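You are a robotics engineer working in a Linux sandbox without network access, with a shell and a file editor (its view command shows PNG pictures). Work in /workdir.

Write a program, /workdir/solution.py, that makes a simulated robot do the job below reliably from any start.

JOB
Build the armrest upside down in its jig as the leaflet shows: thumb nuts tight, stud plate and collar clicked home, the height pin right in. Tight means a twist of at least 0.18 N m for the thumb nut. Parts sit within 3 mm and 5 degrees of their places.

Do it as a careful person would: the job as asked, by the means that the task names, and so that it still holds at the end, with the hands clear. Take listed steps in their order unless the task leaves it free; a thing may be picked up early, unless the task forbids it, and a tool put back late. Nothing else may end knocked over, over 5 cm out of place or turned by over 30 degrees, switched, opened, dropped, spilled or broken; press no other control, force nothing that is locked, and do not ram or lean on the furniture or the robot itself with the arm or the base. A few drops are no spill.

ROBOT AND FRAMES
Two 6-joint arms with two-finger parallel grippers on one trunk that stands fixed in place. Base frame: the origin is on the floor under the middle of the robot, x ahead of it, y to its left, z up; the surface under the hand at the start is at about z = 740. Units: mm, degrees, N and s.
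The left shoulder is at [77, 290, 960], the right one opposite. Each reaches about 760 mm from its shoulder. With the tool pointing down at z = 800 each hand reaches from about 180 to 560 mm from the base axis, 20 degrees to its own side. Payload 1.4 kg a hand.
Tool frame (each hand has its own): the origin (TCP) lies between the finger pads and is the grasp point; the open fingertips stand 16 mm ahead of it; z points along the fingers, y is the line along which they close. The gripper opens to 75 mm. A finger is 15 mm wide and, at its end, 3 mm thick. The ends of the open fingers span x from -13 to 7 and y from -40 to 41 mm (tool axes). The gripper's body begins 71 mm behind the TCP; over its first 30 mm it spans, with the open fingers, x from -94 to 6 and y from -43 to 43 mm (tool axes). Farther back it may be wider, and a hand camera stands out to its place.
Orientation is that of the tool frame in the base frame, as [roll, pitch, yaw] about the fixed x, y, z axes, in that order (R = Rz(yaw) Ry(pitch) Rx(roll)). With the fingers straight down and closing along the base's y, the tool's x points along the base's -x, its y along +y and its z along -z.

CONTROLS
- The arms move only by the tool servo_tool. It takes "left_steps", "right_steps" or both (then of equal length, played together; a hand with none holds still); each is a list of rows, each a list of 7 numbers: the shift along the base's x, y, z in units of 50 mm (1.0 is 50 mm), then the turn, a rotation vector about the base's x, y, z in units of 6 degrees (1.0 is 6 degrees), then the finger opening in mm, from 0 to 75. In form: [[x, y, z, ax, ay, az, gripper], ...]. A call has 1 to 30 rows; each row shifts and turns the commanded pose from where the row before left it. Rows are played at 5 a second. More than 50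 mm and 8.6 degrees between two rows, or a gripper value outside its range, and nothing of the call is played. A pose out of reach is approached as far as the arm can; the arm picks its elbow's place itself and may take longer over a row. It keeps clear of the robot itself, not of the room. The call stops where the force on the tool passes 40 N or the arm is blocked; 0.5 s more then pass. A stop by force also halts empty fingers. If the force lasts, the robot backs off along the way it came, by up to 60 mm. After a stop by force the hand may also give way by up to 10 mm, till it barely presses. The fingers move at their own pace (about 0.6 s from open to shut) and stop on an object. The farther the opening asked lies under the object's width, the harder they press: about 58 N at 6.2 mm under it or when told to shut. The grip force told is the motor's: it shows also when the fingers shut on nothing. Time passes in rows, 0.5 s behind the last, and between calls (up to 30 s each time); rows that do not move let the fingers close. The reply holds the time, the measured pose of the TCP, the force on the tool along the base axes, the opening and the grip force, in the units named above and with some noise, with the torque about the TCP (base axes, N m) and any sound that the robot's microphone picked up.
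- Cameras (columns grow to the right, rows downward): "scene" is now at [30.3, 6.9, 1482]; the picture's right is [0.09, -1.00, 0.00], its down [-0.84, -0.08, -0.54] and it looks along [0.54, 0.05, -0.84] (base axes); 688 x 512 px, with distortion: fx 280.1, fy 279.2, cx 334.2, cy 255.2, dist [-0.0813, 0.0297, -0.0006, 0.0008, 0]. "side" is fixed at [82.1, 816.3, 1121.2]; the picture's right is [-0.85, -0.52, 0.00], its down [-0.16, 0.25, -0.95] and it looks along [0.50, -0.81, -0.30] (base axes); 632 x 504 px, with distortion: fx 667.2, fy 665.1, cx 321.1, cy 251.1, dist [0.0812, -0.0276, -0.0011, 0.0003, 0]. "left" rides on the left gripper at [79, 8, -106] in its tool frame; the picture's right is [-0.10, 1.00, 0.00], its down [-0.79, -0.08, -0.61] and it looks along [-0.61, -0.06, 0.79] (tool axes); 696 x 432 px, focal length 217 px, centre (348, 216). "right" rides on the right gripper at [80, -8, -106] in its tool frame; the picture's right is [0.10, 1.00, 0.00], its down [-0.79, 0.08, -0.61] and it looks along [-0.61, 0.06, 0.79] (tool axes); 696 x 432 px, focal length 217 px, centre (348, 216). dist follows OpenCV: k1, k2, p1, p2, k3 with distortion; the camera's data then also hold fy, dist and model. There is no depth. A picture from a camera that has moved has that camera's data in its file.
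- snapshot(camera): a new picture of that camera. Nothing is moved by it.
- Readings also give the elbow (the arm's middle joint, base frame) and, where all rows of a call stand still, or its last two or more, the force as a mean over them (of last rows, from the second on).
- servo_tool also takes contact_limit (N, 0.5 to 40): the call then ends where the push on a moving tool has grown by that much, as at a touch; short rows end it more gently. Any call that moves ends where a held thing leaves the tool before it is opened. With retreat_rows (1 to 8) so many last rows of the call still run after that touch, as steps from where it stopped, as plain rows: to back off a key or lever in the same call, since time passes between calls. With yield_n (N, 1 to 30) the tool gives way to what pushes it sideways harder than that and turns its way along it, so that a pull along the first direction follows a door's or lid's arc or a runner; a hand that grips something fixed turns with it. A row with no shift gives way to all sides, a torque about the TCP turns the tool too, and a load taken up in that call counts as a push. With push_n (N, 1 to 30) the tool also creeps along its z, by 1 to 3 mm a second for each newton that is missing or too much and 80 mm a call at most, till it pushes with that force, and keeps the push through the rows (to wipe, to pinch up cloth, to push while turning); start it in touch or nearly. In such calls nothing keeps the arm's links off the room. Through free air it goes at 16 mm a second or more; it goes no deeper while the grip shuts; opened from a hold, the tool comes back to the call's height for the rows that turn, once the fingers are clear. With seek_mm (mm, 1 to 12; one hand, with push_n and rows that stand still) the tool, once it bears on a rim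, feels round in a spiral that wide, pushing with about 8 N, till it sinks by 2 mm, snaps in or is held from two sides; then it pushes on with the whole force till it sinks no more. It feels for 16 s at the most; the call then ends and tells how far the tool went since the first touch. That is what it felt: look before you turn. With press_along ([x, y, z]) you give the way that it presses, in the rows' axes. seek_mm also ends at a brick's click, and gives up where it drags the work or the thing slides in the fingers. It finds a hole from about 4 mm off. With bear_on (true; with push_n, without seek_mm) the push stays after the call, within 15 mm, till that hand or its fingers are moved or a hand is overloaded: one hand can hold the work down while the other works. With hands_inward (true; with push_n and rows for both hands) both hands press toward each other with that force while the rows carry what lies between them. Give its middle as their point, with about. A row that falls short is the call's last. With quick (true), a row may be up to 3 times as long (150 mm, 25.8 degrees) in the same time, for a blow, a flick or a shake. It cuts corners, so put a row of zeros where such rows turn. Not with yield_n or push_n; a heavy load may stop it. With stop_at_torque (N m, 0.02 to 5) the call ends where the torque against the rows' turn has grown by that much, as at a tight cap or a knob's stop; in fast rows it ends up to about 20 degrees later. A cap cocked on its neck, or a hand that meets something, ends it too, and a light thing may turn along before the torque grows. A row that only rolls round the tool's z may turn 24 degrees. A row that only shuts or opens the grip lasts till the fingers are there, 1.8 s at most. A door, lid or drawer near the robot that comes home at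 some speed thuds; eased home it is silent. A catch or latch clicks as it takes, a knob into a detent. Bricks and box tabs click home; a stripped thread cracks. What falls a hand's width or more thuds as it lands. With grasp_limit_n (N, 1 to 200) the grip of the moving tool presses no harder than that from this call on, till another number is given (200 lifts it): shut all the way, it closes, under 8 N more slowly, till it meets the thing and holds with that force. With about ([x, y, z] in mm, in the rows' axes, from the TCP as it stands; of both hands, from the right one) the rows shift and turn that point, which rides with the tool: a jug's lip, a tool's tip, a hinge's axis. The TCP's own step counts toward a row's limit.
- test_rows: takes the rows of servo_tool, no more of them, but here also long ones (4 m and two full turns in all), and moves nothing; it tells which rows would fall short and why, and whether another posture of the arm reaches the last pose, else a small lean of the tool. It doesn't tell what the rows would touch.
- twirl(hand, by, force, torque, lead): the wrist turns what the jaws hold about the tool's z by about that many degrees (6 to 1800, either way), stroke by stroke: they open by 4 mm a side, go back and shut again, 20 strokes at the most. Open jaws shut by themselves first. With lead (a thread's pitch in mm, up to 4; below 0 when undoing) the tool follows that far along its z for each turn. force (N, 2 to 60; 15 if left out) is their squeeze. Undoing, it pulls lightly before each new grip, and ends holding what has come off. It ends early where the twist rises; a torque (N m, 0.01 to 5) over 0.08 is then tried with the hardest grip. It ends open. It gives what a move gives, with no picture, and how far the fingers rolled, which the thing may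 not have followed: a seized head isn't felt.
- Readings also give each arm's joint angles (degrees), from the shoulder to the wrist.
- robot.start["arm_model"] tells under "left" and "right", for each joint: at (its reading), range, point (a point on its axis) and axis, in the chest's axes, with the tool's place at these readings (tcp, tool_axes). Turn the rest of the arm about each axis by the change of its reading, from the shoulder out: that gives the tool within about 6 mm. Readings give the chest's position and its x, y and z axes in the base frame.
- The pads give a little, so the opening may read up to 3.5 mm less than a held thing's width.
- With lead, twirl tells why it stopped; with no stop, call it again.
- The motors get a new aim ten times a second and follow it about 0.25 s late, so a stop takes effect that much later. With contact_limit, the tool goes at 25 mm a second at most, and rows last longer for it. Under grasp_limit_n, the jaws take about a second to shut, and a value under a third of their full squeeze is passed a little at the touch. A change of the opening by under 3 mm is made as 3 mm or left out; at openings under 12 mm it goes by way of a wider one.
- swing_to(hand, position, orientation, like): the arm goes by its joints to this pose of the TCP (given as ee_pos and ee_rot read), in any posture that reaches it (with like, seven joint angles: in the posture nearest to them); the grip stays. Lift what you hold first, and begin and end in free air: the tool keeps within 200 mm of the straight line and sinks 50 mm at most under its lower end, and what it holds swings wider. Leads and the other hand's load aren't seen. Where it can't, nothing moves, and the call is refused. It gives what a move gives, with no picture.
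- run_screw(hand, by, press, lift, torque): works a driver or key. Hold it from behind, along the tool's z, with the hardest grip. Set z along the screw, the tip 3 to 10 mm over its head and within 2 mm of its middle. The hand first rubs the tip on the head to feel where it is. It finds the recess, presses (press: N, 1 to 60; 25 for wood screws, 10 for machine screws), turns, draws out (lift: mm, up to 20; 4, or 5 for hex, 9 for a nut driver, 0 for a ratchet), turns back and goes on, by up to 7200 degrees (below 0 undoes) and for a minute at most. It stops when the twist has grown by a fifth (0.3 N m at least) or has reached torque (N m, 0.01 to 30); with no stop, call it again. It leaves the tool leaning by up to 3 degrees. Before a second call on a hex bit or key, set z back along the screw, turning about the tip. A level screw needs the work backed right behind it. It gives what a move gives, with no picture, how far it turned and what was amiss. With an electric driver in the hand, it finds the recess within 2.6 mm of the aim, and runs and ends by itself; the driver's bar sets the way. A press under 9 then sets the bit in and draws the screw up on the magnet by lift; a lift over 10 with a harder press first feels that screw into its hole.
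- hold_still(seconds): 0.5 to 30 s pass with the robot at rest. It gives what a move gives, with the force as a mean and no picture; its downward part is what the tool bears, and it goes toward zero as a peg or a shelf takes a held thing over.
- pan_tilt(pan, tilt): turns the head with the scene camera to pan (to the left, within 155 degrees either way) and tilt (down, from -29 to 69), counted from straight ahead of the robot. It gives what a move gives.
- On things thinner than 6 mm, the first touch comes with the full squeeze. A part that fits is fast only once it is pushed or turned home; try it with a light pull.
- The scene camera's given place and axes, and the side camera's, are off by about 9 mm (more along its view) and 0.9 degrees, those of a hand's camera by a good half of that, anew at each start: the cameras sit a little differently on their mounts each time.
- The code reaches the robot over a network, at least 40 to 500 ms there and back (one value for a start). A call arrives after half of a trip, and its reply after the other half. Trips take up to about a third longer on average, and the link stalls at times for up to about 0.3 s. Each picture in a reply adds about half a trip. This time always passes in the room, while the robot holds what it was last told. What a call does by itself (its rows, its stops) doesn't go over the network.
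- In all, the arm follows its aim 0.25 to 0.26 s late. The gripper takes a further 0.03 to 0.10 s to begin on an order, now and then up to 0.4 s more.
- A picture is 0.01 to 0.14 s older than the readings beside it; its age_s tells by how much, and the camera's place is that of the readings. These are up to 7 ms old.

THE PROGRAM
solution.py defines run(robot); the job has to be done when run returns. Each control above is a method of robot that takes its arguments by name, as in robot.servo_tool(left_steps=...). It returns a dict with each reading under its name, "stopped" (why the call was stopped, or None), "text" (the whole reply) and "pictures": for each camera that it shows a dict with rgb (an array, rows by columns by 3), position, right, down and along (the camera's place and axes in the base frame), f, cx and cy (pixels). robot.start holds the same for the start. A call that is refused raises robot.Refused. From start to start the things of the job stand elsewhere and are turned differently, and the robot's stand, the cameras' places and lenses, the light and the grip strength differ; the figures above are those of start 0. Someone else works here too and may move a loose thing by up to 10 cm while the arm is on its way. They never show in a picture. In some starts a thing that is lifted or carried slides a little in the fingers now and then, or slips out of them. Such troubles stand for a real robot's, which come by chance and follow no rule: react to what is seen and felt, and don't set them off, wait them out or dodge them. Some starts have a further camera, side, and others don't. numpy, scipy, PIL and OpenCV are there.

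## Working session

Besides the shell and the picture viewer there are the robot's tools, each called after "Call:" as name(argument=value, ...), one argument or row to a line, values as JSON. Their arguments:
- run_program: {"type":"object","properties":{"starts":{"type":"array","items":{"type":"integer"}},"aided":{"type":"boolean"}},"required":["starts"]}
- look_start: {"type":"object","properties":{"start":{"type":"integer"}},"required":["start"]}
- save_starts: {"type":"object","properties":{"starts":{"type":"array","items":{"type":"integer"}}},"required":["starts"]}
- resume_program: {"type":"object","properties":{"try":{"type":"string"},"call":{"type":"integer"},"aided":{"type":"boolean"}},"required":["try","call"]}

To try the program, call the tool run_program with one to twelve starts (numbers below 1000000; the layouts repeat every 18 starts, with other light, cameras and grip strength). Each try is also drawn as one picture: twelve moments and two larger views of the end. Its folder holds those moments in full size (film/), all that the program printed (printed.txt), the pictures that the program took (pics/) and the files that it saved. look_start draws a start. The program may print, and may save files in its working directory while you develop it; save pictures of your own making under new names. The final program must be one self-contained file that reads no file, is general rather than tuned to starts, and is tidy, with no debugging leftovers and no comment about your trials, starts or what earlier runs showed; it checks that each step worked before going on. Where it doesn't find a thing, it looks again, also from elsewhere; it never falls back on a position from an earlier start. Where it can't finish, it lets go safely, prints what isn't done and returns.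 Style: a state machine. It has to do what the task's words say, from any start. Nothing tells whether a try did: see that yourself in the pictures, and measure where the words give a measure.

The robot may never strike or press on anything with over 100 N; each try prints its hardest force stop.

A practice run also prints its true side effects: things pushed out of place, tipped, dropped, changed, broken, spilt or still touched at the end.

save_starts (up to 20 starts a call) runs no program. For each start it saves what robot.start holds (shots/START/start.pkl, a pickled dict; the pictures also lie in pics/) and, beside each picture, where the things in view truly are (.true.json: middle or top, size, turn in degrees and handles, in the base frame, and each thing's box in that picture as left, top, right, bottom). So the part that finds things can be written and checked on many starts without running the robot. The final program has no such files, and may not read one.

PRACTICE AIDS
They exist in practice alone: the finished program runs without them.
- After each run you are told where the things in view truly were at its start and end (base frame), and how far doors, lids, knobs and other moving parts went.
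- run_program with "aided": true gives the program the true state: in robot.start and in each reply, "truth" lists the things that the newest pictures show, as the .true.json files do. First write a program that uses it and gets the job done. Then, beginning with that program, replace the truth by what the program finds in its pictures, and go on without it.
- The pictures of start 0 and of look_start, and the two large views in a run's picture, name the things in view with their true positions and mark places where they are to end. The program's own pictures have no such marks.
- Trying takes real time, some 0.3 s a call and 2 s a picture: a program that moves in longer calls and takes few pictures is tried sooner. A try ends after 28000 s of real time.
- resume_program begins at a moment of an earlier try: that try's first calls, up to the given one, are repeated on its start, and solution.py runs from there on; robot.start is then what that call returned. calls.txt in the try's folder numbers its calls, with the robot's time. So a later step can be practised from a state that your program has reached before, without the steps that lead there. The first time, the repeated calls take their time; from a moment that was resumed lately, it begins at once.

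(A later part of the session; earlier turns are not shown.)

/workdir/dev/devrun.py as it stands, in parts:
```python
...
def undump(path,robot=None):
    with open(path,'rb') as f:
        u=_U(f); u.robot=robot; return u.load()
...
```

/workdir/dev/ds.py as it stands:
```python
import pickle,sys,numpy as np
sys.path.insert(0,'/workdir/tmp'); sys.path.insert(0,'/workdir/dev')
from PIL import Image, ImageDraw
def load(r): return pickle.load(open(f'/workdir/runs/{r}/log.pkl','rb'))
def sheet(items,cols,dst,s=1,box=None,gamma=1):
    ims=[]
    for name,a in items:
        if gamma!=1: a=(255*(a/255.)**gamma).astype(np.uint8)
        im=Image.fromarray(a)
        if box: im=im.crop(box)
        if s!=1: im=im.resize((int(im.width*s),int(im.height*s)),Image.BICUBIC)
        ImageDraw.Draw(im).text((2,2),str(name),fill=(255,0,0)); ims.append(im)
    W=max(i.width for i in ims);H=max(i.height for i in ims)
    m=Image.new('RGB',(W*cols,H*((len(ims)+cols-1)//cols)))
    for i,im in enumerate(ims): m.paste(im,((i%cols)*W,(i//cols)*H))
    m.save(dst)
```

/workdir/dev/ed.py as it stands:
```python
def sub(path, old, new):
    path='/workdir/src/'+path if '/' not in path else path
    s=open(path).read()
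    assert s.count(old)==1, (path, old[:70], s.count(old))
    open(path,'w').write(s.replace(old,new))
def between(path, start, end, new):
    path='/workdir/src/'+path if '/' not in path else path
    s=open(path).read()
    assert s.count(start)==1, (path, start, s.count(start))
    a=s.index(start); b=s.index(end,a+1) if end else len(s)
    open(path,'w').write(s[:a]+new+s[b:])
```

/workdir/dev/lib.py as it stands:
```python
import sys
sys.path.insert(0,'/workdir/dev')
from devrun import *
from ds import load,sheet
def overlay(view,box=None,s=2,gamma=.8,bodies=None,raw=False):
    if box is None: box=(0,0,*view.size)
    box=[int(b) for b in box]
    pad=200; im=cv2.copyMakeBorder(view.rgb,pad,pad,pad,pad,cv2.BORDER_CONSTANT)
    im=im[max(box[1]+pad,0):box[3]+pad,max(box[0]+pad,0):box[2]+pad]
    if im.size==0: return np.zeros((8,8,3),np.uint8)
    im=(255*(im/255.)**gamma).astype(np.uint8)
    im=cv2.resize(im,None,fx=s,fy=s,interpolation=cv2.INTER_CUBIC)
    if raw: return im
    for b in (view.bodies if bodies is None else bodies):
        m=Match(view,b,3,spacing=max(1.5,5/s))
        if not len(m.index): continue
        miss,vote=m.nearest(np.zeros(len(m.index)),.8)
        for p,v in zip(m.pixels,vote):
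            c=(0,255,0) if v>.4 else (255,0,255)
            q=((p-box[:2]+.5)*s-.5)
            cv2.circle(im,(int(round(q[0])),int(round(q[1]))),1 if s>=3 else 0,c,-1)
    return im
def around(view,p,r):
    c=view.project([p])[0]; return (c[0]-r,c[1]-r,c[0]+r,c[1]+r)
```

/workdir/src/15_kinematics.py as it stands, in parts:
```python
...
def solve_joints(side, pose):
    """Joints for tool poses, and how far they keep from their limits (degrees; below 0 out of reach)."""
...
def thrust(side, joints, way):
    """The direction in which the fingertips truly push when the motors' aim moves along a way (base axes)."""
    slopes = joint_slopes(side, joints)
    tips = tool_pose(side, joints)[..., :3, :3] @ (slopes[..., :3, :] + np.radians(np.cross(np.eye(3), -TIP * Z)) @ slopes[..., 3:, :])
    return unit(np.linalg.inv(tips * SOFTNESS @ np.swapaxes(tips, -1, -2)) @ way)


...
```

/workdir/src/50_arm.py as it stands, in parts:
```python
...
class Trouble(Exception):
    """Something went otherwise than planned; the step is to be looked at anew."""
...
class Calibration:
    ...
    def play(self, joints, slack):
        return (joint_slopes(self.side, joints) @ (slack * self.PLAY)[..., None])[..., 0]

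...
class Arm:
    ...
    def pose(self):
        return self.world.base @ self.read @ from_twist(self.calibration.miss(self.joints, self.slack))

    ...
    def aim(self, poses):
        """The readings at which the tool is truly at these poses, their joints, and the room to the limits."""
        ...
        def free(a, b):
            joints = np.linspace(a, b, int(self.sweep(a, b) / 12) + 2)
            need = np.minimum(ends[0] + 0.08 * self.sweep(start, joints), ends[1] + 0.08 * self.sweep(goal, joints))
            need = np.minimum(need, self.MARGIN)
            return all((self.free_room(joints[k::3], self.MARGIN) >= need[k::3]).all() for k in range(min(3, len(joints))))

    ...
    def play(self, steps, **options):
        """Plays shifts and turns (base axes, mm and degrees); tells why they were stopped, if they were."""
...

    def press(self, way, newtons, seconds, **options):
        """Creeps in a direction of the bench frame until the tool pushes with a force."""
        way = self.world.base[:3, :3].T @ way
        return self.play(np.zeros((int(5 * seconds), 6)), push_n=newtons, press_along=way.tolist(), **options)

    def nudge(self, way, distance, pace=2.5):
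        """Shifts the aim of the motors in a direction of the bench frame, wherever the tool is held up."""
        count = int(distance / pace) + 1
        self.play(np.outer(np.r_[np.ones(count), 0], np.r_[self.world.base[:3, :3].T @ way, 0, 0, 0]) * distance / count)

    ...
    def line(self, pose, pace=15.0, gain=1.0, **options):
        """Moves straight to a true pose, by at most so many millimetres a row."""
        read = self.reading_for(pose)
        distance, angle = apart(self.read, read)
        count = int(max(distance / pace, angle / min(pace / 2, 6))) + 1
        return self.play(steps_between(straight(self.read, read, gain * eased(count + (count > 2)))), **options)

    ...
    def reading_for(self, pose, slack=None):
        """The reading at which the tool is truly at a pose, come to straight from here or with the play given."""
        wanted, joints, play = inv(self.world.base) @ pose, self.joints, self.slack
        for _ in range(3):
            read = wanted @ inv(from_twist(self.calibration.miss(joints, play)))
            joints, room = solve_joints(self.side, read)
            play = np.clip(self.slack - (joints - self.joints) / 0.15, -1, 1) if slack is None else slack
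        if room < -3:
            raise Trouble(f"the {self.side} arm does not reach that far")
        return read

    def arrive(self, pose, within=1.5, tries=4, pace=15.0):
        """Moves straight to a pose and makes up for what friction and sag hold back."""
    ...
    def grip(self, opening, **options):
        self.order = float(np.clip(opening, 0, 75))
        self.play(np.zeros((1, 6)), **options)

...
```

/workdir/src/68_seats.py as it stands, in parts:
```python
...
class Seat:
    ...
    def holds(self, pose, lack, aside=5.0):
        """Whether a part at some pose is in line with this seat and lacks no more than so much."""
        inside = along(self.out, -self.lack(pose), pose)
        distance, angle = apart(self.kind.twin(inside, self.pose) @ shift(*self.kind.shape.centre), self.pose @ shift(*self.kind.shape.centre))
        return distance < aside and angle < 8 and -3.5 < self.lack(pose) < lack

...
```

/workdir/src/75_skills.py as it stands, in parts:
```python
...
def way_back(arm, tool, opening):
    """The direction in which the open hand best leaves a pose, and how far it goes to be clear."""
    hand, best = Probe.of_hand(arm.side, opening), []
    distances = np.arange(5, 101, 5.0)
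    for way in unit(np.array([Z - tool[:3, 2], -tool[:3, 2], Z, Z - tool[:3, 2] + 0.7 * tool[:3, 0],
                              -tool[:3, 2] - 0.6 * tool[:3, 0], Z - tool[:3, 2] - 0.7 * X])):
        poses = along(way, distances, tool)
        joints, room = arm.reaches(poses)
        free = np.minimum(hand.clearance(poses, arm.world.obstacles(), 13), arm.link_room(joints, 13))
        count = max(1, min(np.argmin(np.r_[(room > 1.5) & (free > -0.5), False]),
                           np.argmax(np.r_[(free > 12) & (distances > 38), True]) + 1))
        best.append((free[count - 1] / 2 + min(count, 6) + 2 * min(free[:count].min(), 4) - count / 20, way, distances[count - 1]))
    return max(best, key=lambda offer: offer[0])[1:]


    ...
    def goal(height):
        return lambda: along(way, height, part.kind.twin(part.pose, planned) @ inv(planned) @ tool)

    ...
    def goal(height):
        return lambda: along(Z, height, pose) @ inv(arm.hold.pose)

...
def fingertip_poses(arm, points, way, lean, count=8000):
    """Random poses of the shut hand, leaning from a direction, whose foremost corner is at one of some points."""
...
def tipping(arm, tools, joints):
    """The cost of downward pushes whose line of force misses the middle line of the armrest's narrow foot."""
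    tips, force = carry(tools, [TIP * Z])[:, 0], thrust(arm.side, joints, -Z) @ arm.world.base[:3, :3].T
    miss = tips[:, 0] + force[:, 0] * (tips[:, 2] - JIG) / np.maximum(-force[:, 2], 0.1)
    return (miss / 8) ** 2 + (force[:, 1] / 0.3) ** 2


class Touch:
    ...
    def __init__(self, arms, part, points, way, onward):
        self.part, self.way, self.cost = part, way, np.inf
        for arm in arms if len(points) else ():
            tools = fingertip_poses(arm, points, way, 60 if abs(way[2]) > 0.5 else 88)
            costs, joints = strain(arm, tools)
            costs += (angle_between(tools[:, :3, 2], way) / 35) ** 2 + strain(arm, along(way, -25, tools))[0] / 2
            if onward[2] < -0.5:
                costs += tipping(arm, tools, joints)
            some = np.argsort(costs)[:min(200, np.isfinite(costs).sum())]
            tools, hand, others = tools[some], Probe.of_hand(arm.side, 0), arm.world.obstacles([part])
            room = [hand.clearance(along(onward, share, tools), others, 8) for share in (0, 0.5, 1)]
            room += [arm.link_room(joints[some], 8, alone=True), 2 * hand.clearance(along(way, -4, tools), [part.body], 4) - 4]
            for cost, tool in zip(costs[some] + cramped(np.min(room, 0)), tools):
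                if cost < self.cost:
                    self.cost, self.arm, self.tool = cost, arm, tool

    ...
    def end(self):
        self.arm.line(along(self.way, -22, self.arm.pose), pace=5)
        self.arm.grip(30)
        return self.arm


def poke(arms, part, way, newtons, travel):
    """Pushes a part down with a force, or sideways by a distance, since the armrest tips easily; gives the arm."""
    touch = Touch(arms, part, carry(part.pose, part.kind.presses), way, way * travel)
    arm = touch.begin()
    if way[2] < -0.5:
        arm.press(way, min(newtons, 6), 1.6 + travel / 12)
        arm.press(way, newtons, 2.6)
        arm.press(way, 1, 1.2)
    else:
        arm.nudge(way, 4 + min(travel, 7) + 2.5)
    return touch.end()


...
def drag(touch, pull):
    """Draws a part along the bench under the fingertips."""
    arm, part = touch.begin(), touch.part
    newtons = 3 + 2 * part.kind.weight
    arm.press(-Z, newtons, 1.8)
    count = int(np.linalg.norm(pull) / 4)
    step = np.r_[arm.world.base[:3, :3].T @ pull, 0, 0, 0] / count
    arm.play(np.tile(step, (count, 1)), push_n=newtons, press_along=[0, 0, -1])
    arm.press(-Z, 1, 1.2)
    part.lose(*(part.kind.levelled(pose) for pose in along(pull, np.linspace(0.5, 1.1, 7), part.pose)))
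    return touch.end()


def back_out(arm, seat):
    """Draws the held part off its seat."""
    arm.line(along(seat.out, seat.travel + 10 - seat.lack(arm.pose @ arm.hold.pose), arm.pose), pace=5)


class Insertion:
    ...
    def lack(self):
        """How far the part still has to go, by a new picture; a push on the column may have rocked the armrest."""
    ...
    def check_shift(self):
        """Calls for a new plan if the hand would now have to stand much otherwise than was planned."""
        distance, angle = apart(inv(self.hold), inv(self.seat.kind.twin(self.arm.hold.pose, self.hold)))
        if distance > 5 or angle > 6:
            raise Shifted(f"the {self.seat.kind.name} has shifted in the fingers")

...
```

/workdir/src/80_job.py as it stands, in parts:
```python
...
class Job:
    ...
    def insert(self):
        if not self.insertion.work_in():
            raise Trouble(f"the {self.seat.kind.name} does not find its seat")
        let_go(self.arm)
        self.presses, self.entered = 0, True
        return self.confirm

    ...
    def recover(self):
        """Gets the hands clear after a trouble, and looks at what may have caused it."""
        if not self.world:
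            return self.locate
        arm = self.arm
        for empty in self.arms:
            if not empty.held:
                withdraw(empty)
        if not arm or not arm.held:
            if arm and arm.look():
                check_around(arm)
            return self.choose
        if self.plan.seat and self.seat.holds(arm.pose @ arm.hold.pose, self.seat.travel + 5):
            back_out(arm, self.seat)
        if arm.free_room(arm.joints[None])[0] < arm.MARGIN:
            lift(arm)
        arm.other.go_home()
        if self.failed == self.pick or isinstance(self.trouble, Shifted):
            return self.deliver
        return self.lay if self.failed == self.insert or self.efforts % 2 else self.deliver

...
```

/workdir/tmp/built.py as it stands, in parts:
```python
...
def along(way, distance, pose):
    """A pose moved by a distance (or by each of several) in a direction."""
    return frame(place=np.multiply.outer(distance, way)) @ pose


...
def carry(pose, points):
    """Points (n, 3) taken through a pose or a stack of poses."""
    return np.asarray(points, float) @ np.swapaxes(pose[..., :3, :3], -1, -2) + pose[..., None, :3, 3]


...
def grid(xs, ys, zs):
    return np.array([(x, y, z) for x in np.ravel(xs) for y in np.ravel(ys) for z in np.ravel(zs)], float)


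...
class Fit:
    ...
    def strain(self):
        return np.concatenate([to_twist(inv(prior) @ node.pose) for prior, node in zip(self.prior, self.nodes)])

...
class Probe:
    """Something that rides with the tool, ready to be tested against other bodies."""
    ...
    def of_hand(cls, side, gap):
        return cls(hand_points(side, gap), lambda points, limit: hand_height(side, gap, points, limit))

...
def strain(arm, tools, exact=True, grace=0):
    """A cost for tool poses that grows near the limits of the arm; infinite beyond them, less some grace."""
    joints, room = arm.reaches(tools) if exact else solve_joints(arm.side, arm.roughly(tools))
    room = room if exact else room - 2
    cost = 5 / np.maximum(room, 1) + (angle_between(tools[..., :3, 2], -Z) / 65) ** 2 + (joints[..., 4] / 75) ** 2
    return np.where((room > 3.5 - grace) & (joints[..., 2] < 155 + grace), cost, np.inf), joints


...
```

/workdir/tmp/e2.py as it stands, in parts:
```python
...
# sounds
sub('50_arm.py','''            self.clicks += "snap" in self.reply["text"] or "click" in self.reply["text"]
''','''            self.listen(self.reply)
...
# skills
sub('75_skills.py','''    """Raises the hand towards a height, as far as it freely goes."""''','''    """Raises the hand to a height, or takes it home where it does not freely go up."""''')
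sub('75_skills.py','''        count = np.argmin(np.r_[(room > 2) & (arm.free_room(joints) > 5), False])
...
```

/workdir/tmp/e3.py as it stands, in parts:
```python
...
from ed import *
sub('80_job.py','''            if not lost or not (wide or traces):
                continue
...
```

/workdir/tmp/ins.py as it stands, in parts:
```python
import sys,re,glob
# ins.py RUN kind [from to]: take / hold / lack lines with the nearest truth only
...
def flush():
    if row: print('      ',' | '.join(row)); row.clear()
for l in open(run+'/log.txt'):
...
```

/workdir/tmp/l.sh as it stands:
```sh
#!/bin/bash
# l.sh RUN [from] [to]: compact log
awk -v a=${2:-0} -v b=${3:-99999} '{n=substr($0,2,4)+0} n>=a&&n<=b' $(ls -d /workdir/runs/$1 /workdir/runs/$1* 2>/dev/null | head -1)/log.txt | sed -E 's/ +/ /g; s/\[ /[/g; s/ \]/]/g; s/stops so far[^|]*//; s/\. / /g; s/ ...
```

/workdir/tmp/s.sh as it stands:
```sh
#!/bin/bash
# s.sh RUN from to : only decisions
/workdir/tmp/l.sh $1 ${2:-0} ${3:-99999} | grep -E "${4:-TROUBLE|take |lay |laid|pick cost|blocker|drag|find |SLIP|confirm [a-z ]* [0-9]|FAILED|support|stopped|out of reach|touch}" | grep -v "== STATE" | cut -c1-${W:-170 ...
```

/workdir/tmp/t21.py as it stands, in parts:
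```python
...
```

```bash
cd /workdir && cat > tmp/e1.py <<'E'
import sys; sys.path.insert(0,'dev')
from ed import *
sub('75_skills.py','''(force[:, 1] / 0.3) ** 2''','''(force[:, 1] / 0.33) ** 4''')
sub('75_skills.py','''min(200, np.isfinite(costs).sum())''','''min(300, np.isfinite(costs).sum())''')
sub('75_skills.py','''        self.arm.line(along(self.way, -22, self.arm.pose), pace=5)
        self.arm.grip(30)
''','''        self.arm.arrive(along(self.way, -22, self.arm.pose), 4, pace=5)
        self.arm.grip(30)
''')
sub('75_skills.py','''        arm.press(way, newtons, 2.6)
        arm.press(way, 1, 1.2)
''','''        start, clicks = arm.pose, arm.clicks
        for share in (0.55, 0.8, 1, 1):
            arm.press(way, max(share * newtons, 6), 1.2)
            if arm.clicks > clicks or abs(arm.pose[0, 3] - start[0, 3]) > 9:
                break
        arm.press(way, 1, 1.6)
''')
sub('75_skills.py','''    arm.line(along(seat.out, seat.travel + 10 - seat.lack(arm.pose @ arm.hold.pose), arm.pose), pace=5)
''','''    pose = along(seat.out, seat.travel + 10 - seat.lack(arm.pose @ arm.hold.pose), arm.pose)
    if arm.aim(pose)[2] > -2:
        arm.line(pose, pace=5)
    else:
        arm.line(along(-X, 8 * abs(arm.aim(pose)[2]) ** 0.5, pose), pace=5)
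''') if 0 else None
sub('75_skills.py','''        count = max(1, min(np.argmin(np.r_[(room > 1.5) & (free > -0.5), False]),
                           np.argmax(np.r_[(free > 12) & (distances > 38), True]) + 1))
        best.append((free[count - 1] / 2 + min(count, 6) + 2 * min(free[:count].min(), 4) - count / 20, way, distances[count - 1]))
''','''        count = max(1, min(np.argmin(np.r_[(room > least) & (free > -0.5), False]),
                           np.argmax(np.r_[(free > 12) & (distances > 38), True]) + 1))
        worth = free[count - 1] / 2 + min(count, 6) + 2 * min(free[:count].min(), 4) - count / 20
        best.append((worth + 2 * min(room[0] - least, 0), way, distances[count - 1]))
''')
sub('75_skills.py','''    hand, best = Probe.of_hand(arm.side, opening), []
''','''    hand, least, best = Probe.of_hand(arm.side, opening), min(arm.aim(tool)[2], 1.5), []
''')
sub('75_skills.py','''        if distance > 5 or angle > 6:
''','''        room = self.arm.aim(self.goal(np.array([self.short, self.seat.travel + 12]))())[2].min()
        if distance > 5 or angle > 6 or room < 0:
''')
sub('50_arm.py','''        if room < -3:
            raise Trouble(f"the {self.side} arm does not reach that far")
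        return read
''','''        if room < min(solve_joints(self.side, self.read)[1], 0) - 4:
            raise Trouble(f"the {self.side} arm does not reach that far")
        return read
''')
sub('80_job.py','''        if self.plan.seat and self.seat.holds(arm.pose @ arm.hold.pose, self.seat.travel + 5):
''','''        if self.plan.seat and self.seat.holds(arm.pose @ arm.hold.pose, self.seat.travel + 5) and self.failed != self.recover:
''')
E
python tmp/e1.py && timeout 400 python tmp/t21.py | grep collar; python tmp/ins.py 039_start37 spacer | head -90
```

```text
035_start42 collar r 12.24 tip [-15.   3. 171.] z [ 0.09  0.72 -0.69] q [ 17.  59.  44.  52. -42.  46.] F [  4.1  13.6 -22.9] miss 13 0.6
037_start21 collar l 1.61 tip [-12.  -3. 168.] z [ 0.18 -0.21 -0.96] q [-22.  48.  52.  70.   6. -74.] F [  2.1  -6.9 -26. ] miss 0 0.7
037_start27 collar l 2.0 tip [-11.   1. 168.] z [ 0.09 -0.03 -1.  ] q [-26.  49.  47.  76.  -1. -90.] F [  2.6  -5.5 -26.3] miss 5 0.7
037_start28 collar r 2.2 tip [-12.   6. 167.] z [ 0.11  0.16 -0.98] q [23. 49. 50. 74. -4. 94.] F [  2.5   6.6 -26.1] miss 3 0.7
039_start29 collar l 3.42 tip [-13.  -5. 169.] z [ 0.12 -0.35 -0.93] q [-24.  53.  46.  69.  16. -81.] F [  2.1  -9.8 -25. ] miss 0 0.8
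039_start30 collar l 2.01 tip [-12.  -5. 168.] z [ 0.02 -0.12 -0.99] q [-23.  47.  51.  73.   8. -93.] F [  2.5  -8.  -25.7] miss 3 0.7
039_start32 collar l 3.33 tip [-13.  -5. 168.] z [ 0.12 -0.26 -0.96] q [-27.  51.  47.  67.  12. -76.] F [  3.   -9.4 -25.1] miss 6 0.7
039_start34 collar r 3.58 tip [-12.   6. 168.] z [ 0.14  0.24 -0.96] q [28. 52. 45. 69. -7. 78.] F [  3.3   8.2 -25.5] miss 8 0.7
039_start37 collar l 2.19 tip [-11.  -4. 168.] z [ 0.1  -0.16 -0.98] q [-24.  46.  54.  67.   7. -73.] F [  2.8  -7.6 -25.8] miss 6 0.7
039_start43 collar r 2.54 tip [-11.   5. 167.] z [ 0.02  0.14 -0.99] q [ 22.  47.  52.  73.  -8. 100.] F [  2.6   8.1 -25.6] miss 5 0.7
243 take spacer grasp [-5.5 0. 18.53 0. 150. 0.] skew 0
256 hold [-0.33 -0.03 0.94 -0.02 -0.34 0.01] bias [-0.02 -0.03 0.13 -0.26 0.24 0.] False
265 SECOND [-0.32 -0.29 -0.03 -0.13 0.05 -0.]
       270: 0.2 -0.0 17.1 T508,114,823/0 | 276: 0.6 -0.3 17.0 T508,114,823/0
281 SECOND [0.02 -0.16 0.33 -0.44 1.19 -0.]
       286: -0.9 1.3 18.5 T507,113,824/1 | 292: 1.4 -0.6 17.1 T509,115,823/2 | 298: -1.4 -1.2 18.6 T509,112,824/1
304 SECOND [0.54 1.19 0.54 0.37 -0.41 0.]
       309: -0.0 -0.3 19.0 T509,112,824/1 | 315: -0.4 -0.7 19.0 T510,112,824/1 | 321: -0.5 1.7 18.9 T507,112,824/1
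327 SECOND [-0.57 0.64 -1.22 8.73 -3.48 -0.]
327 TROUBLE the spacer has shifted in the fingers 
335 SECOND [-0.93 -1.61 1.12 -7.1 5.57 0.]
335 TROUBLE the spacer has shifted in the fingers 
341 SECOND [0.68 0.08 -0.31 0.59 -1.12 -0.]
       348: 0.2 0.3 16.9 T508,114,823/3 | 354: 0.5 -0.2 17.0 T509,114,823/3
359 SECOND [1.32 1.33 -0.16 4.52 -4.75 0.]
359 TROUBLE the spacer has shifted in the fingers 
368 SECOND [-1.27 -0.99 0.57 -5.16 4.56 -0.]
368 TROUBLE the spacer has shifted in the fingers 
374 SECOND [-0.72 -0.85 -0.55 -0.44 0.46 -0.]
       383: 0.2 0.4 12.4 T508,115,819/3 | 385: 0.0 0.0 5.8 T508,114,812/3
388 confirm spacer 0.6 [0.21 -0.04 0.03 -0.03 0.14 0.] [([508, 115, 806], -76, 0), ([518, -133, 752], -50, 0)]
389 take spacer grasp [-1.91 -0. 18.83 -179.32 -0. -15.69] skew 0
400 hold [0.07 0.05 1.08 -0.04 0.21 -0.01] bias [0.01 -0.05 -0.08 -0.19 0.09 0.] False
409 SECOND [0.47 0.38 -0.89 -0.3 0.13 -0.]
412 SLIP 2.5823772842424684 [0.05 0.7 4.67 4.86 -2.49 -0.]
       418: -0.8 0.1 11.0 T507,-17,814/5 | 420: -0.4 0.4 5.0 T508,-17,807/5
423 confirm spacer 0.68 [0.82 0.4 5.98 -0.11 0.17 0.] [([508, 115, 806], -75, 0), ([508, -17, 806], 99, 0)]
425 confirm spacer 0.65 [-0.52 0.04 1.45 -0.18 -0.59 -0.] [([508, 115, 806], -75, 0), ([508, -17, 806], 99, 0)]
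```

```bash
cd /workdir && cat > tmp/t22.py <<'E'
import sys,time,glob; sys.path.insert(0,'dev')
from lib import *
job,_=undump(sorted(glob.glob('runs/035_start42/cp/16*_push.pkl'))[0]); part=job.plan.part
pts=carry(part.pose,grid((-24,-12,0,12,24),(-12,12),22)); way=-Z
for arm in job.arms:
    print(arm.side, arm.world.base[:3,3])
    tools=fingertip_poses(arm,pts,way,60,60000)
    c,j=strain(arm,tools); c2=strain(arm,along(way,-25,tools))[0]
    ok=np.isfinite(c+c2); tools,j,c=tools[ok],j[ok],(c+c2/2)[ok]
    tips,f=carry(tools,[TIP*Z])[:,0],thrust(arm.side,j,-Z)@arm.world.base[:3,:3].T
    miss=tips[:,0]+f[:,0]*(tips[:,2]-12)/-f[:,2]
    for lo in np.arange(0,0.6,0.1):
        s=np.flatnonzero((abs(f[:,1])>lo)&(abs(f[:,1])<lo+0.1))
        if len(s):
            k=s[abs(miss[s]).argmin()]; print('  fy %.2f miss %.0f'%(f[k,1],miss[k]),tips[k].round(),tools[k,:3,2],j[k].round(),round(c[k],1))
E
timeout 400 python tmp/t22.py
```

```text
left [-561.54   -0.83 -740.  ]
  fy -0.08 miss 60 [-10.  17. 170.] [ 0.37 -0.2  -0.91] [-35.  52.  46.  59.  -3.  67.] 1.1
  fy -0.19 miss 46 [-13.  19. 169.] [ 0.16 -0.33 -0.93] [-30.  49.  51.  63.  11. 113.] 1.8
  fy -0.29 miss 31 [-14.  18. 171.] [ 0.04 -0.51 -0.86] [-26.  52.  45.  67.  26. 107.] 1.6
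  fy -0.38 miss 30 [-10.  19. 173.] [ 0.07 -0.7  -0.71] [-22.  53.  45.  58.  38.  64.] 2.0
  fy -0.49 miss 10 [-15.   9. 172.] [ 0.05 -0.85 -0.52] [-14.  63.  46.  47.  55. -53.] 2.6
  fy -0.50 miss 9 [-15.  20. 171.] [ 0.12 -0.74 -0.67] [-15.  59.  47.  52.  43. -49.] 1.9
right [-561.54   -0.83 -740.  ]
  fy 0.08 miss 60 [ -9. -19. 169.] [ 0.34  0.15 -0.93] [ 35.  51.  47.  59.   3. -71.] 0.9
  fy 0.20 miss 51 [-10.  -5. 171.] [ 0.23  0.35 -0.91] [ 32.  51.  46.  59. -12. -73.] 1.2
  fy 0.22 miss 38 [-13. -17. 170.] [ 0.09  0.37 -0.92] [  29.   51.   45.   66.  -18. -102.] 1.2
  fy 0.40 miss 33 [-13. -19. 173.] [-0.03  0.66 -0.75] [  22.   49.   52.   61.  -40. -104.] 1.6
  fy 0.50 miss 8 [-15. -21. 171.] [ 0.08  0.75 -0.65] [ 14.  58.  46.  52. -47.  38.] 2.1
  fy 0.51 miss 10 [-16.   3. 171.] [ 0.04  0.81 -0.59] [ 15.  61.  45.  49. -51.  44.] 2.4
```

```bash
cd /workdir && cat > tmp/e1.py <<'E'
import sys; sys.path.insert(0,'dev')
from ed import *
sub('75_skills.py','''(miss / 8) ** 2 + (force[:, 1] / 0.33) ** 4''','''(miss / 11) ** 2 + (force[:, 1] / 0.29) ** 4''')
between('75_skills.py','''        start, clicks = arm.pose, arm.clicks
''','''        arm.press(way, 1, 1.6)
    else:
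        arm.nudge''','''        start, clicks, lean = arm.pose[0, 3], arm.clicks, 0
        for force in np.minimum(np.arange(14, newtons + 15, 5), newtons):
            arm.press(way, force, 1.2, aside=-X * np.clip(2.5 * (lean - 2), 0, 12))
            lean = arm.pose[0, 3] - start
            if arm.clicks > clicks or abs(lean) > 16:
                break
''')
between('50_arm.py','''    def press(self''','''    def nudge(self''','''    def press(self, way, newtons, seconds, aside=(0, 0, 0), **options):
        """Creeps in a direction of the bench frame until the tool pushes with a force, and shifts aside meanwhile."""
        back, count = self.world.base[:3, :3].T, int(5 * seconds)
        steps = np.tile(np.r_[back @ aside, 0, 0, 0] / count, (count, 1))
        return self.play(steps, push_n=newtons, press_along=(back @ way).tolist(), **options)

''')
sub('75_skills.py','''    count = int(np.linalg.norm(pull) / 4)
    step = np.r_[arm.world.base[:3, :3].T @ pull, 0, 0, 0] / count
    arm.play(np.tile(step, (count, 1)), push_n=newtons, press_along=[0, 0, -1])
''','''    arm.press(-Z, newtons, np.linalg.norm(pull) / 20, aside=pull)
''')
E
python tmp/e1.py && timeout 400 python tmp/t21.py | grep collar; sed -n '/^def poke/,/^def pulls/p' src/75_skills.py
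```

```text
035_start42 collar l 14.52 tip [-12.  -6. 170.] z [ 0.25 -0.39 -0.88] q [-23.  53.  48.  57.  15. -85.] F [  6.4 -11.4 -23.6] miss 31 0.6
037_start21 collar l 1.86 tip [-12.  -3. 168.] z [ 0.18 -0.21 -0.96] q [-22.  48.  52.  70.   6. -74.] F [  2.1  -6.9 -26. ] miss 0 0.7
037_start27 collar l 1.92 tip [-11.   1. 168.] z [ 0.09 -0.03 -1.  ] q [-26.  49.  47.  76.  -1. -90.] F [  2.6  -5.5 -26.3] miss 5 0.7
037_start28 collar r 2.34 tip [-12.   6. 167.] z [ 0.11  0.16 -0.98] q [23. 49. 50. 74. -4. 94.] F [  2.5   6.6 -26.1] miss 3 0.6
039_start29 collar l 3.7 tip [-11.  -5. 169.] z [ 0.17 -0.21 -0.96] q [-27.  50.  49.  69.   6. -97.] F [  3.7  -8.4 -25.4] miss 11 0.6
039_start30 collar l 2.4 tip [-12.  -5. 168.] z [ 0.02 -0.12 -0.99] q [-23.  47.  51.  73.   8. -93.] F [  2.5  -8.  -25.7] miss 3 0.6
039_start32 collar l 3.85 tip [-16.  -5. 170.] z [-0.09 -0.37 -0.93] q [-32.  49.  47.  74.  22. 110.] F [  4.6  -6.  -25.9] miss 12 0.6
039_start34 collar r 3.6 tip [-12.   6. 168.] z [ 0.14  0.24 -0.96] q [28. 52. 45. 69. -7. 78.] F [  3.3   8.2 -25.5] miss 8 0.7
039_start37 collar l 2.22 tip [ -8.   0. 167.] z [ 0.1  -0.05 -0.99] q [-25.  47.  51.  72.   1. -83.] F [  2.9  -6.2 -26.1] miss 9 0.7
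039_start43 collar r 2.79 tip [-11.   5. 167.] z [ 0.02  0.14 -0.99] q [ 22.  47.  52.  73.  -8. 100.] F [  2.6   8.1 -25.6] miss 5 0.6
def poke(arms, part, way, newtons, travel):
    """Pushes a part down with a force, or sideways by a distance, since the armrest tips easily; gives the arm."""
    touch = Touch(arms, part, carry(part.pose, part.kind.presses), way, way * travel)
    arm = touch.begin()
    if way[2] < -0.5:
        arm.press(way, min(newtons, 6), 1.6 + travel / 12)
        start, clicks, lean = arm.pose[0, 3], arm.clicks, 0
        for force in np.minimum(np.arange(14, newtons + 15, 5), newtons):
            arm.press(way, force, 1.2, aside=-X * np.clip(2.5 * (lean - 2), 0, 12))
            lean = arm.pose[0, 3] - start
            if arm.clicks > clicks or abs(lean) > 16:
                break
        arm.press(way, 1, 1.6)
    else:
        arm.nudge(way, 4 + min(travel, 7) + 2.5)
    return touch.end()


def pulls(arm, part, least):
```

```bash
cd /workdir && for r in 039_start32 039_start34; do python tmp/ins.py $r spacer | cut -c1-200| head -70; done
```

```text
214 take spacer grasp [5.5 0. 18.53 -0. -150. -0.] skew 0
231 hold [0.04 -0.04 0.73 0.04 -0.09 0.02] bias [-0.01 0. 0.24 -0.23 0. 0.] False
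239 SECOND [-0.04 0.29 -0.29 -0.37 -0.16 -0.]
       244: -0.3 0.1 12.2 T507,65,819/1 | 246: -0.6 0.2 0.0 T507,65,806/0
249 confirm spacer 0.78 [-0.1 0.52 3.55 -0.04 -0.01 -0.] [([627, -344, 752], -172, 0), ([507, 65, 806], 144, 0)]
251 confirm spacer 0.6 [-0.56 0.63 -0.09 -0.47 -0.1 0.] [([627, -344, 752], -172, 0), ([507, 65, 806], 144, 0)]
251 take spacer grasp [-2.73 -0.56 20.02 -171.24 17.61 24.03] skew 13.173164500845825
254 TROUBLE the spacer is not where it was 
267 find spacer 12.7 [96.56 -324.39 8.2 -0.02 0.05 -178.32]
267 take spacer grasp [-4.82 -1.36 19.94 -176.78 -15.2 23.24] skew 9.806310833117479
287 TROUBLE the spacer is not where it was 
301 find spacer 9.7 [81.15 -337.43 8.86 12.51 -0.26 174.35]
301 take seat bracket grasp [-0. -8.43 92.07 -97.52 97.52 45.48] skew 0
313 hold [-0.37 -0.05 2.3 -0.01 -0.14 -0.08] bias [0. -0.12 0.05 -0.06 -0.01 -0.01] False
325 laid 0.72 [-326.38 -431.48 6.34 -48.26 40.91 -72.97] [([259, -418, 747], -81, 58)]
325 take spacer grasp [5.5 0. 18.53 173.87 0. -46.59] skew 0
337 hold [1.22 -0.34 2.38 0.03 0.18 -0.02] bias [0. 0. 0. 0. 0. 0.] False
339 SLIP 2.3658022161150365 [0.43 0.06 -0.46 0.03 6.63 -0.01]
345 SECOND [-1.03 0.02 -0.48 0.22 1.13 -0.]
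       354: -0.7 -0.2 14.1 T508,-67,820/1 | 356: -0.6 -0.3 11.3 T508,-66,817/1 | 362: -0.5 -0.1 12.3 T508,-66,818/1 | 364: -0.6 -0.2 10.1 T509,-66,816/2
369 SECOND [0.22 0.2 0.42 -0.04 0.72 0.]
       374: -0.8 0.2 14.7 T508,-66,820/0 | 376: -1.1 -0.4 12.5 T509,-66,818/1 | 382: 0.9 -1.0 18.5 T509,-64,824/0 | 388: -1.8 -0.4 13.1 T509,-67,819/0
       390: -1.0 -0.5 12.3 T509,-66,818/1
395 SECOND [0.08 0.01 0.01 0.21 0.5 0.]
       400: 1.1 0.2 18.5 T508,-64,824/0 | 406: -2.2 0.7 13.9 T508,-67,819/0 | 408: -2.1 0.2 13.0 T508,-67,818/0 | 414: -0.7 -2.6 18.4 T511,-66,824/1
420 SECOND [-0.37 -0.07 -0.18 0. 0.24 -0.]
       425: 0.1 -0.3 17.2 T509,-65,823/1 | 431: 0.7 2.0 18.3 T507,-64,824/1 | 433: -0.3 0.5 1.5 T508,-66,807/7 | 435: 2.0 -0.3 12.0 T509,-63,818/2
436 TROUBLE the spacer does not find its seat 
440 TROUBLE the spacer has slipped out of the fingers 
457 find spacer 15.3 [-177.92 -136.18 -0.13 0.08 0.05 154.18]
457 take spacer grasp [-0. 0. 18. 0. 180. 0.] skew 0
468 hold [0.51 0.07 2.06 0.1 -0.2 0.] bias [0.04 0.03 0.11 -0.2 0.12 0.] False
476 SECOND [0.01 0.19 0.18 0.13 -0.29 0.]
       485: -0.8 0.5 11.7 T509,-66,817/180 | 487: -0.5 -0.2 5.5 T509,-65,811/180
490 confirm spacer 0.69 [0.96 1.33 5.31 -0.16 0.13 0.] [([509, -66, 806], 118, 180), ([507, 67, 806], 144, 0)]
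492 confirm spacer 0.66 [-1.25 0.31 1.27 -0.3 -0.31 -0.] [([509, -66, 806], 118, 180), ([507, 67, 806], 144, 0)]
282 take spacer grasp [-7.07 0. 18.43 0. 140. 0.] skew 0
293 hold [-0.02 0.16 1.28 0. -0.3 -0.] bias [0.09 0.09 -0. 0.43 -0.44 0.] False
302 SECOND [-0.64 -0.47 -0.09 0.47 -0.41 -0.]
       307: -2.0 -3.9 18.1 T514,62,824/1 | 313: -0.3 0.3 17.1 T510,64,823/1
318 SECOND [-0.08 -0.23 0.2 -0.35 0.31 0.]
       323: -0.7 1.0 17.7 T509,63,823/0 | 329: -0.8 -4.1 18.3 T514,63,824/1 | 335: -3.3 -4.4 18.4 T514,61,824/1
341 SECOND [2.37 1.61 0.61 5.23 -4.98 -0.]
341 TROUBLE the spacer has shifted in the fingers 
349 SECOND [-1.55 -1.18 -0.37 -0.18 0.35 -0.]
       356: -3.2 -4.6 18.3 T514,61,825/3 | 362: -0.4 -0.6 17.6 T510,64,824/2
367 SECOND [-0.06 -0.27 0.1 0.3 -0.31 0.]
       372: 0.2 -0.1 17.0 T510,65,823/2 | 378: -1.6 -6.0 18.4 T515,63,825/3 | 384: -4.0 -5.1 18.4 T514,60,825/3
390 SECOND [0.79 0.67 0.91 6.95 -7.86 -0.]
390 TROUBLE the spacer has shifted in the fingers 
398 SECOND [-0.37 -0.18 -0.76 2.58 -1.3 0.]
       403: 0.6 -0.9 16.0 T510,65,823/4 | 409: 0.2 -1.2 16.3 T510,65,824/4
414 SECOND [-0.47 -0.62 0.21 0.07 0.29 0.]
       419: -0.9 -0.9 17.3 T509,64,824/4 | 425: 0.3 -3.2 16.5 T511,65,824/4 | 431: -0.9 -3.1 17.4 T512,64,825/4
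433 SLIP 3.189508126330855 [-0.2 -0.16 2.27 -0.53 0.53 -0.01]
       433: 0.2 -1.3 3.0 T509,66,808/3
438 SECOND [0.59 1.14 -0.99 4.54 -5.2 0.]
438 TROUBLE the spacer has shifted in the fingers 
447 SECOND [0.28 0.41 -0.29 -1.01 0.69 -0.]
       452: -1.1 -5.1 15.8 T512,66,824/2 | 458: 0.2 0.2 12.9 T509,65,819/0 | 460: 0.3 0.3 5.6 T509,66,811/0
463 confirm spacer 0.6 [-0.3 0.29 0.24 0.12 0.03 0.] [([509, 66, 806], 130, 0), ([583, -226, 752], 5, 0)]
464 take spacer grasp [-1.91 -0. 18.83 -179.32 -0. -15.69] skew 0
475 hold [-0.66 -0.18 1.59 -0.09 0.24 -0.02] bias [0.13 0.14 -0.05 -0.12 0.24 0.] False
483 SECOND [1.07 0.94 2.23 0.4 -1.96 0.]
       488: 0.6 0.9 13.5 T509,-67,818/2 | 490: 0.3 1.2 1.7 T509,66,806/0
493 confirm spacer 0.72 [0.31 0.74 2.9 -0.06 0.09 0.] [([509, 66, 806], 130, 0), ([509, -67, 806], 30, 0)]
495 confirm spacer 0.66 [-0.46 0.93 1.03 -0.55 -0.07 -0.] [([509, 66, 806], 130, 0), ([509, -67, 806], 30, 0)]
```

```bash
cd /workdir && cat runs/039_start32/printed.txt | head -40; W=190 tmp/s.sh 039_start32 492 99999 | head -70
```

```text
the arm pad is in its place
the stud plate is in its place
the glide strip is in its place
the arm column is in its place
the spacer is in its place
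the spacer is not where it was
the spacer is not where it was
the spacer does not find its seat
the spacer has slipped out of the fingers
the spacer is in its place
the thumb nut takes a twist of 0.40 N m
the thumb nut is in its place
the right hand was stopped: stopped in row 5 (right hand): the force on the tool passed its limit at 40 N (the readings are from after the stop); the commanded pose is now the measured one
the right arm fell short
the right arm fell short
the thumb nut is not where it was
the thumb nut takes a twist of 0.67 N m
the thumb nut is in its place
the slide liner is in its place
the slide liner is not where it was
the slide liner is in its place
the column collar is in its place
the seat bracket is in its place
the height pin is in its place
the armrest is built
[492 1084 164] confirm spacer 0.66 [-1.25 0.31 1.27 -0.3 -0.31 -0] [([509.0, -66.0, 806.0], 118.0, 180), ([507.0, 67.0, 806.0], 144.0, 0)]
[492 1084 166] pick cost 3.6827134979476206
[492 1084 166] take thumb nut grasp [5.5 0 24.53 -0 -150 -0] skew 0
[530 1162 172] confirm thumb nut 0.89 [-0.63 -0.37 8.94 0.15 -0.25 0] [([509.0, 67.0, 828.0], -89.0, 0), ([413.0, -375.0, 760.0], -90.0, 0)]
[532 1168 172] confirm thumb nut 0.71 [-0.63 -0.4 5.6 -0.13 -0.4 -0] [([509.0, 67.0, 828.0], -89.0, 0), ([413.0, -375.0, 760.0], -90.0, 0)]
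[751 1618 183] confirm thumb nut 0.89 [-0.14 0.31 -0.02 -0.02 0.1 0] [([508.0, 66.0, 822.0], -148.0, 0), ([413.0, -375.0, 760.0], -90.0, 0)]
[751 1618 184] pick cost 1.2211775316364903
[752 1624 184] take thumb nut grasp [-0 0 26 0 180 0] skew 0
[776 1678 190] servo r 10 [-7.24 -2.66 -1.04 -0.98 2.28 -0.34] g 0.0 -> [555.9 -35.4 858.9] F [2.4 2 -1.2] T [0.07 -0.04 0.01] gap 23.9 58.8 | stopped in row 5 (right hand): the force on the
[776 1678 190] TROUBLE the right hand was stopped: stopped in row 5 (right hand): the force on the tool passed its limit at 40 N (the readings are from after the stop); the commanded pose is
[776 1678 192] lay 5.3343118010962565 [-160 -225 0 0 0 40]
[788 1697 194] laid 0.77 [-161.71 -225.81 0 -0 -0 39.96] [([508.0, 66.0, 822.0], -148.0, 0), ([346.0, -225.0, 752.0], -180.0, 0)]
[788 1697 195] pick cost 1.2387590380189797
[788 1697 195] take thumb nut grasp [-0 0 26 0 180 0] skew 0
[816 1757 200] LOOK right FAILED
[818 1761 200] servo r 11 [-19.38 -6.3 -0.91 -1.84 4.05 -0.04] g 0.0 -> [510.3 -54.9 858.9] F [1.8 0.9 -3.6] T [0.33 -0.76 0.02] gap 24.3 59.8 right hand out of reach, approached as far as t
[819 1762 200] servo r 10 [2.75 0.07 -2.18 0.21 -0.3 0.32] g 0.0 -> [507.9 -54.7 862.1] F [-5.7 -3.2 -2.9] T [0.33 -0.79 0.02] gap 24.3 58.8 right hand out of reach, approached as far as the
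[826 1782 205] servo l 17 [19.62 -277.41 -167.73 -14.13 -8.55 -26.87] g 35.0 -> [404.8 163.3 938.9] F [-0.9 0.3 0.5] T [-0.05 0.03 -0.01] gap 35.3 0.0 left hand out of reach, approached as f
[842 1819 207] confirm thumb nut 0.78 [0.55 0.51 6.93 0.21 -0.63 -0] [([508.0, 65.0, 822.0], -148.0, 0), ([508.0, -67.0, 828.0], 92.0, 0)]
[844 1828 208] TROUBLE the right arm fell short 
[846 1828 209] confirm thumb nut 0.9 [-0.35 0.14 6.12 0.26 -0.26 -0] [([508.0, 65.0, 822.0], -148.0, 0), ([508.0, -67.0, 828.0], 92.0, 0)]
[848 1834 210] servo r 3 [-38.03 2.58 -2.52 -2.22 10.86 0.22] g 35.0 -> [548.8 -66.3 895.5] F [1.4 2.6 -3.3] T [0.22 -0.88 0] gap 35.3 0.0 right hand out of reach, approached as far as the a
[848 1834 210] TROUBLE the right arm fell short 
[850 1834 210] confirm thumb nut 0.89 [-0.84 -0.29 6.5 0.25 -0.3 0] [([508.0, 65.0, 822.0], -148.0, 0), ([508.0, -67.0, 828.0], 92.0, 0)]
[852 1838 211] servo r 2 [-35.17 -3.4 -20.2 -3.81 10.73 0.53] g 35.0 -> [532.4 -68.6 890.5] F [1.8 1.6 -1.5] T [0.16 -0.72 -0.04] gap 35.3 0.1 right hand out of reach, approached as far as t
[853 1840 211] servo r 2 [-19.15 -0.07 -15.08 -2.8 6.48 1.11] g 35.0 -> [519.8 -66.3 879.4] F [1.1 1.5 -2.4] T [0.23 -0.73 0.06] gap 35.3 0.1 right hand out of reach, approached as far as th
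[854 1841 211] servo r 1 [-6.55 -2.37 -3.99 -1.86 3.13 0.99] g 35.0 -> [513 -67.3 877.7] F [-3.9 1.2 -2.3] T [0.22 -0.7 0] gap 35.3 0.0 right hand out of reach, approached as far as the arm 
[856 1843 211] servo r 10 [-0.17 -3.55 -19.4 -1.15 1.39 1.19] g 35.0 -> [512.1 -67.4 870.8] F [-0.8 1.2 -2] T [0.2 -0.7 -0.02] gap 35.3 0.0 right hand out of reach, approached as far as the 
[858 1845 212] servo r 10 [-0.3 -2.34 -12.21 -0.35 1.24 0.92] g 35.0 -> [508.8 -68.8 866.6] F [-2 -0.9 -2.4] T [0.22 -0.66 0.01] gap 35.3 0.0 right hand out of reach, approached as far as th
[891 1906 213] support thumb nut 143 0.2
[891 1906 213] TROUBLE the thumb nut is not where it was 
[904 1932 219] find thumb nut 12.2 [0.94 -66.52 75.18 -0.45 -0.04 70.16]
[905 1932 219] confirm thumb nut 0.85 [-0.14 0.44 3.25 -0.1 -0.14 -0] [([507.0, 65.0, 822.0], -147.0, 0), ([509.0, -67.0, 827.0], 153.0, 0)]
[1105 2320 227] servo r 10 [-7.12 0.49 5.9 1.28 1.01 -18.41] g 0.0 {'push_n': 3, 'stop_at_torque': 0.9} -> [504.7 -70.3 844.6] F [-2.9 0.5 -0.3] T [0.3 -0.06 -0.2] gap 24.3 58.9 | stopped in
[1105 2320 227] stroke stopped in row 4 (right hand): the torque grew by the amount asked; the commanded pose is now the measured one 12.9350746232625 [1]
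[1112 2328 227] confirm thumb nut 0.85 [-0.36 0.13 0.18 0.14 -0.18 -0] [([507.0, 66.0, 822.0], -147.0, 0), ([509.0, -66.0, 822.0], 62.0, 0)]
[1112 2328 229] pick cost 5.042419724890207
[1112 2328 229] take slide liner grasp [6.93 0 43.93 0 140 0] skew 0
[1148 2398 233] confirm slide liner 0.84 [-0.11 0.28 -0.29 -0.49 0.12 0.54] [([508.0, 14.0, 882.0], 91.0, 0), ([595.0, -216.0, 768.0], -91.0, 0)]
[1148 2398 233] pick cost 5.329882865272252
[1148 2398 233] take slide liner grasp [24.5 0 45.03 -0 -150 -0] skew 0
[1154 2409 234] LOOK right FAILED
[1157 2412 234] support slide liner 305 0.26
[1157 2412 234] TROUBLE the slide liner is not where it was 
[1170 2437 238] find slide liner 20.9 [84.71 -201.1 7.89 0.04 -0.27 -94.47]
[1170 2437 239] pick cost 4.8562810050445675
[1170 2437 239] take slide liner grasp [24.5 0 45.03 -0 -150 -0] skew 0
[1249 2606 247] servo r 5 [0 0 0 0 0 0] g 0.0 {'push_n': 8, 'seek_mm': 4} -> [496.3 -25.1 922.6] F [-1.4 0.2 5.7] T [0.03 0.09 -0.01] gap 28.9 59.0 the right tool went since the first touch:
[1276 2680 250] servo r 5 [0 0 0 0 0 0] g 0.0 {'push_n': 8, 'seek_mm': 4} -> [505.6 -25.6 949] F [1.9 -1.1 9.8] T [-0.08 -0.02 0.01] gap 28.9 59.1 the right tool went since the first touch: 
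[1305 2734 254] confirm slide liner 0.85 [-0.14 0.13 0.12 0.65 0.06 -0.04] [([508.0, 15.0, 882.0], 90.0, 0), ([508.0, -14.0, 882.0], -90.0, 0)]
[1305 2734 254] pick cost 2.740881377757045
[1305 2734 254] take column collar grasp [-0 5.5 24.53 110.4 110.4 -29.58] skew 0
[1335 2792 258] confirm column collar 0.79 [0.37 0.4 1.72 0.26 0.12 0.37] [([508.0, 0.0, 896.0], -90.0, 0)]
[1335 2792 259] touch right [-10.55 -1.95 183.6 -155.54 67.4 -10.88] 0.8961512231512629
[1346 2815 260] confirm column collar 0.67 [0.67 0.39 0.14 0.03 0.26 0.59] [([508.0, 0.0, 895.0], -90.0, 0)]
[1346 2815 260] pick cost 3.4838341478341546
[1346 2815 260] take seat bracket grasp [-0 -5.43 127.07 -97.52 97.52 45.48] skew 0.0
[1368 2856 263] LOOK right FAILED
[1369 2856 263] LOOK right FAILED
[1372 2863 263] LOOK right FAILED
[1374 2867 263] LOOK right FAILED
[1376 2870 263] LOOK right FAILED
[1385 2892 264] confirm seat bracket 0.72 [-0.05 -0.37 -0.49 0 -0.29 -0.03] [([548.0, 0.0, 869.0], -90.0, 0)]
[1385 2892 265] pick cost 4.94073902919918
[1385 2892 265] take height pin grasp [8.43 0 51.07 -0 -130 -0] skew 0.0
[1422 2960 272] confirm height pin 0.85 [-0.25 -0.28 15.09 0.18 -0.46 0] [([491.0, 0.0, 837.0], -89.0, 93)]
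[1424 2967 273] confirm height pin 0.75 [-1.06 -0.22 12.53 0.17 -1.28 -0] [([491.0, 0.0, 837.0], -89.0, 93)]
[1424 2967 274] touch left [-56.97 0.38 98.72 -44.01 115.74 -37.83] 2.822656820107085
[1436 2994 275] confirm height pin 0.91 [-0.16 0.03 3.05 0.03 -0.27 0] [([503.0, 0.0, 837.0], -91.0, 90)]
[1438 3001 276] confirm height pin 0.88 [-0.19 0.36 0.82 -0.2 -0.32 0] [([503.0, 0.0, 837.0], -91.0, 90)]
```

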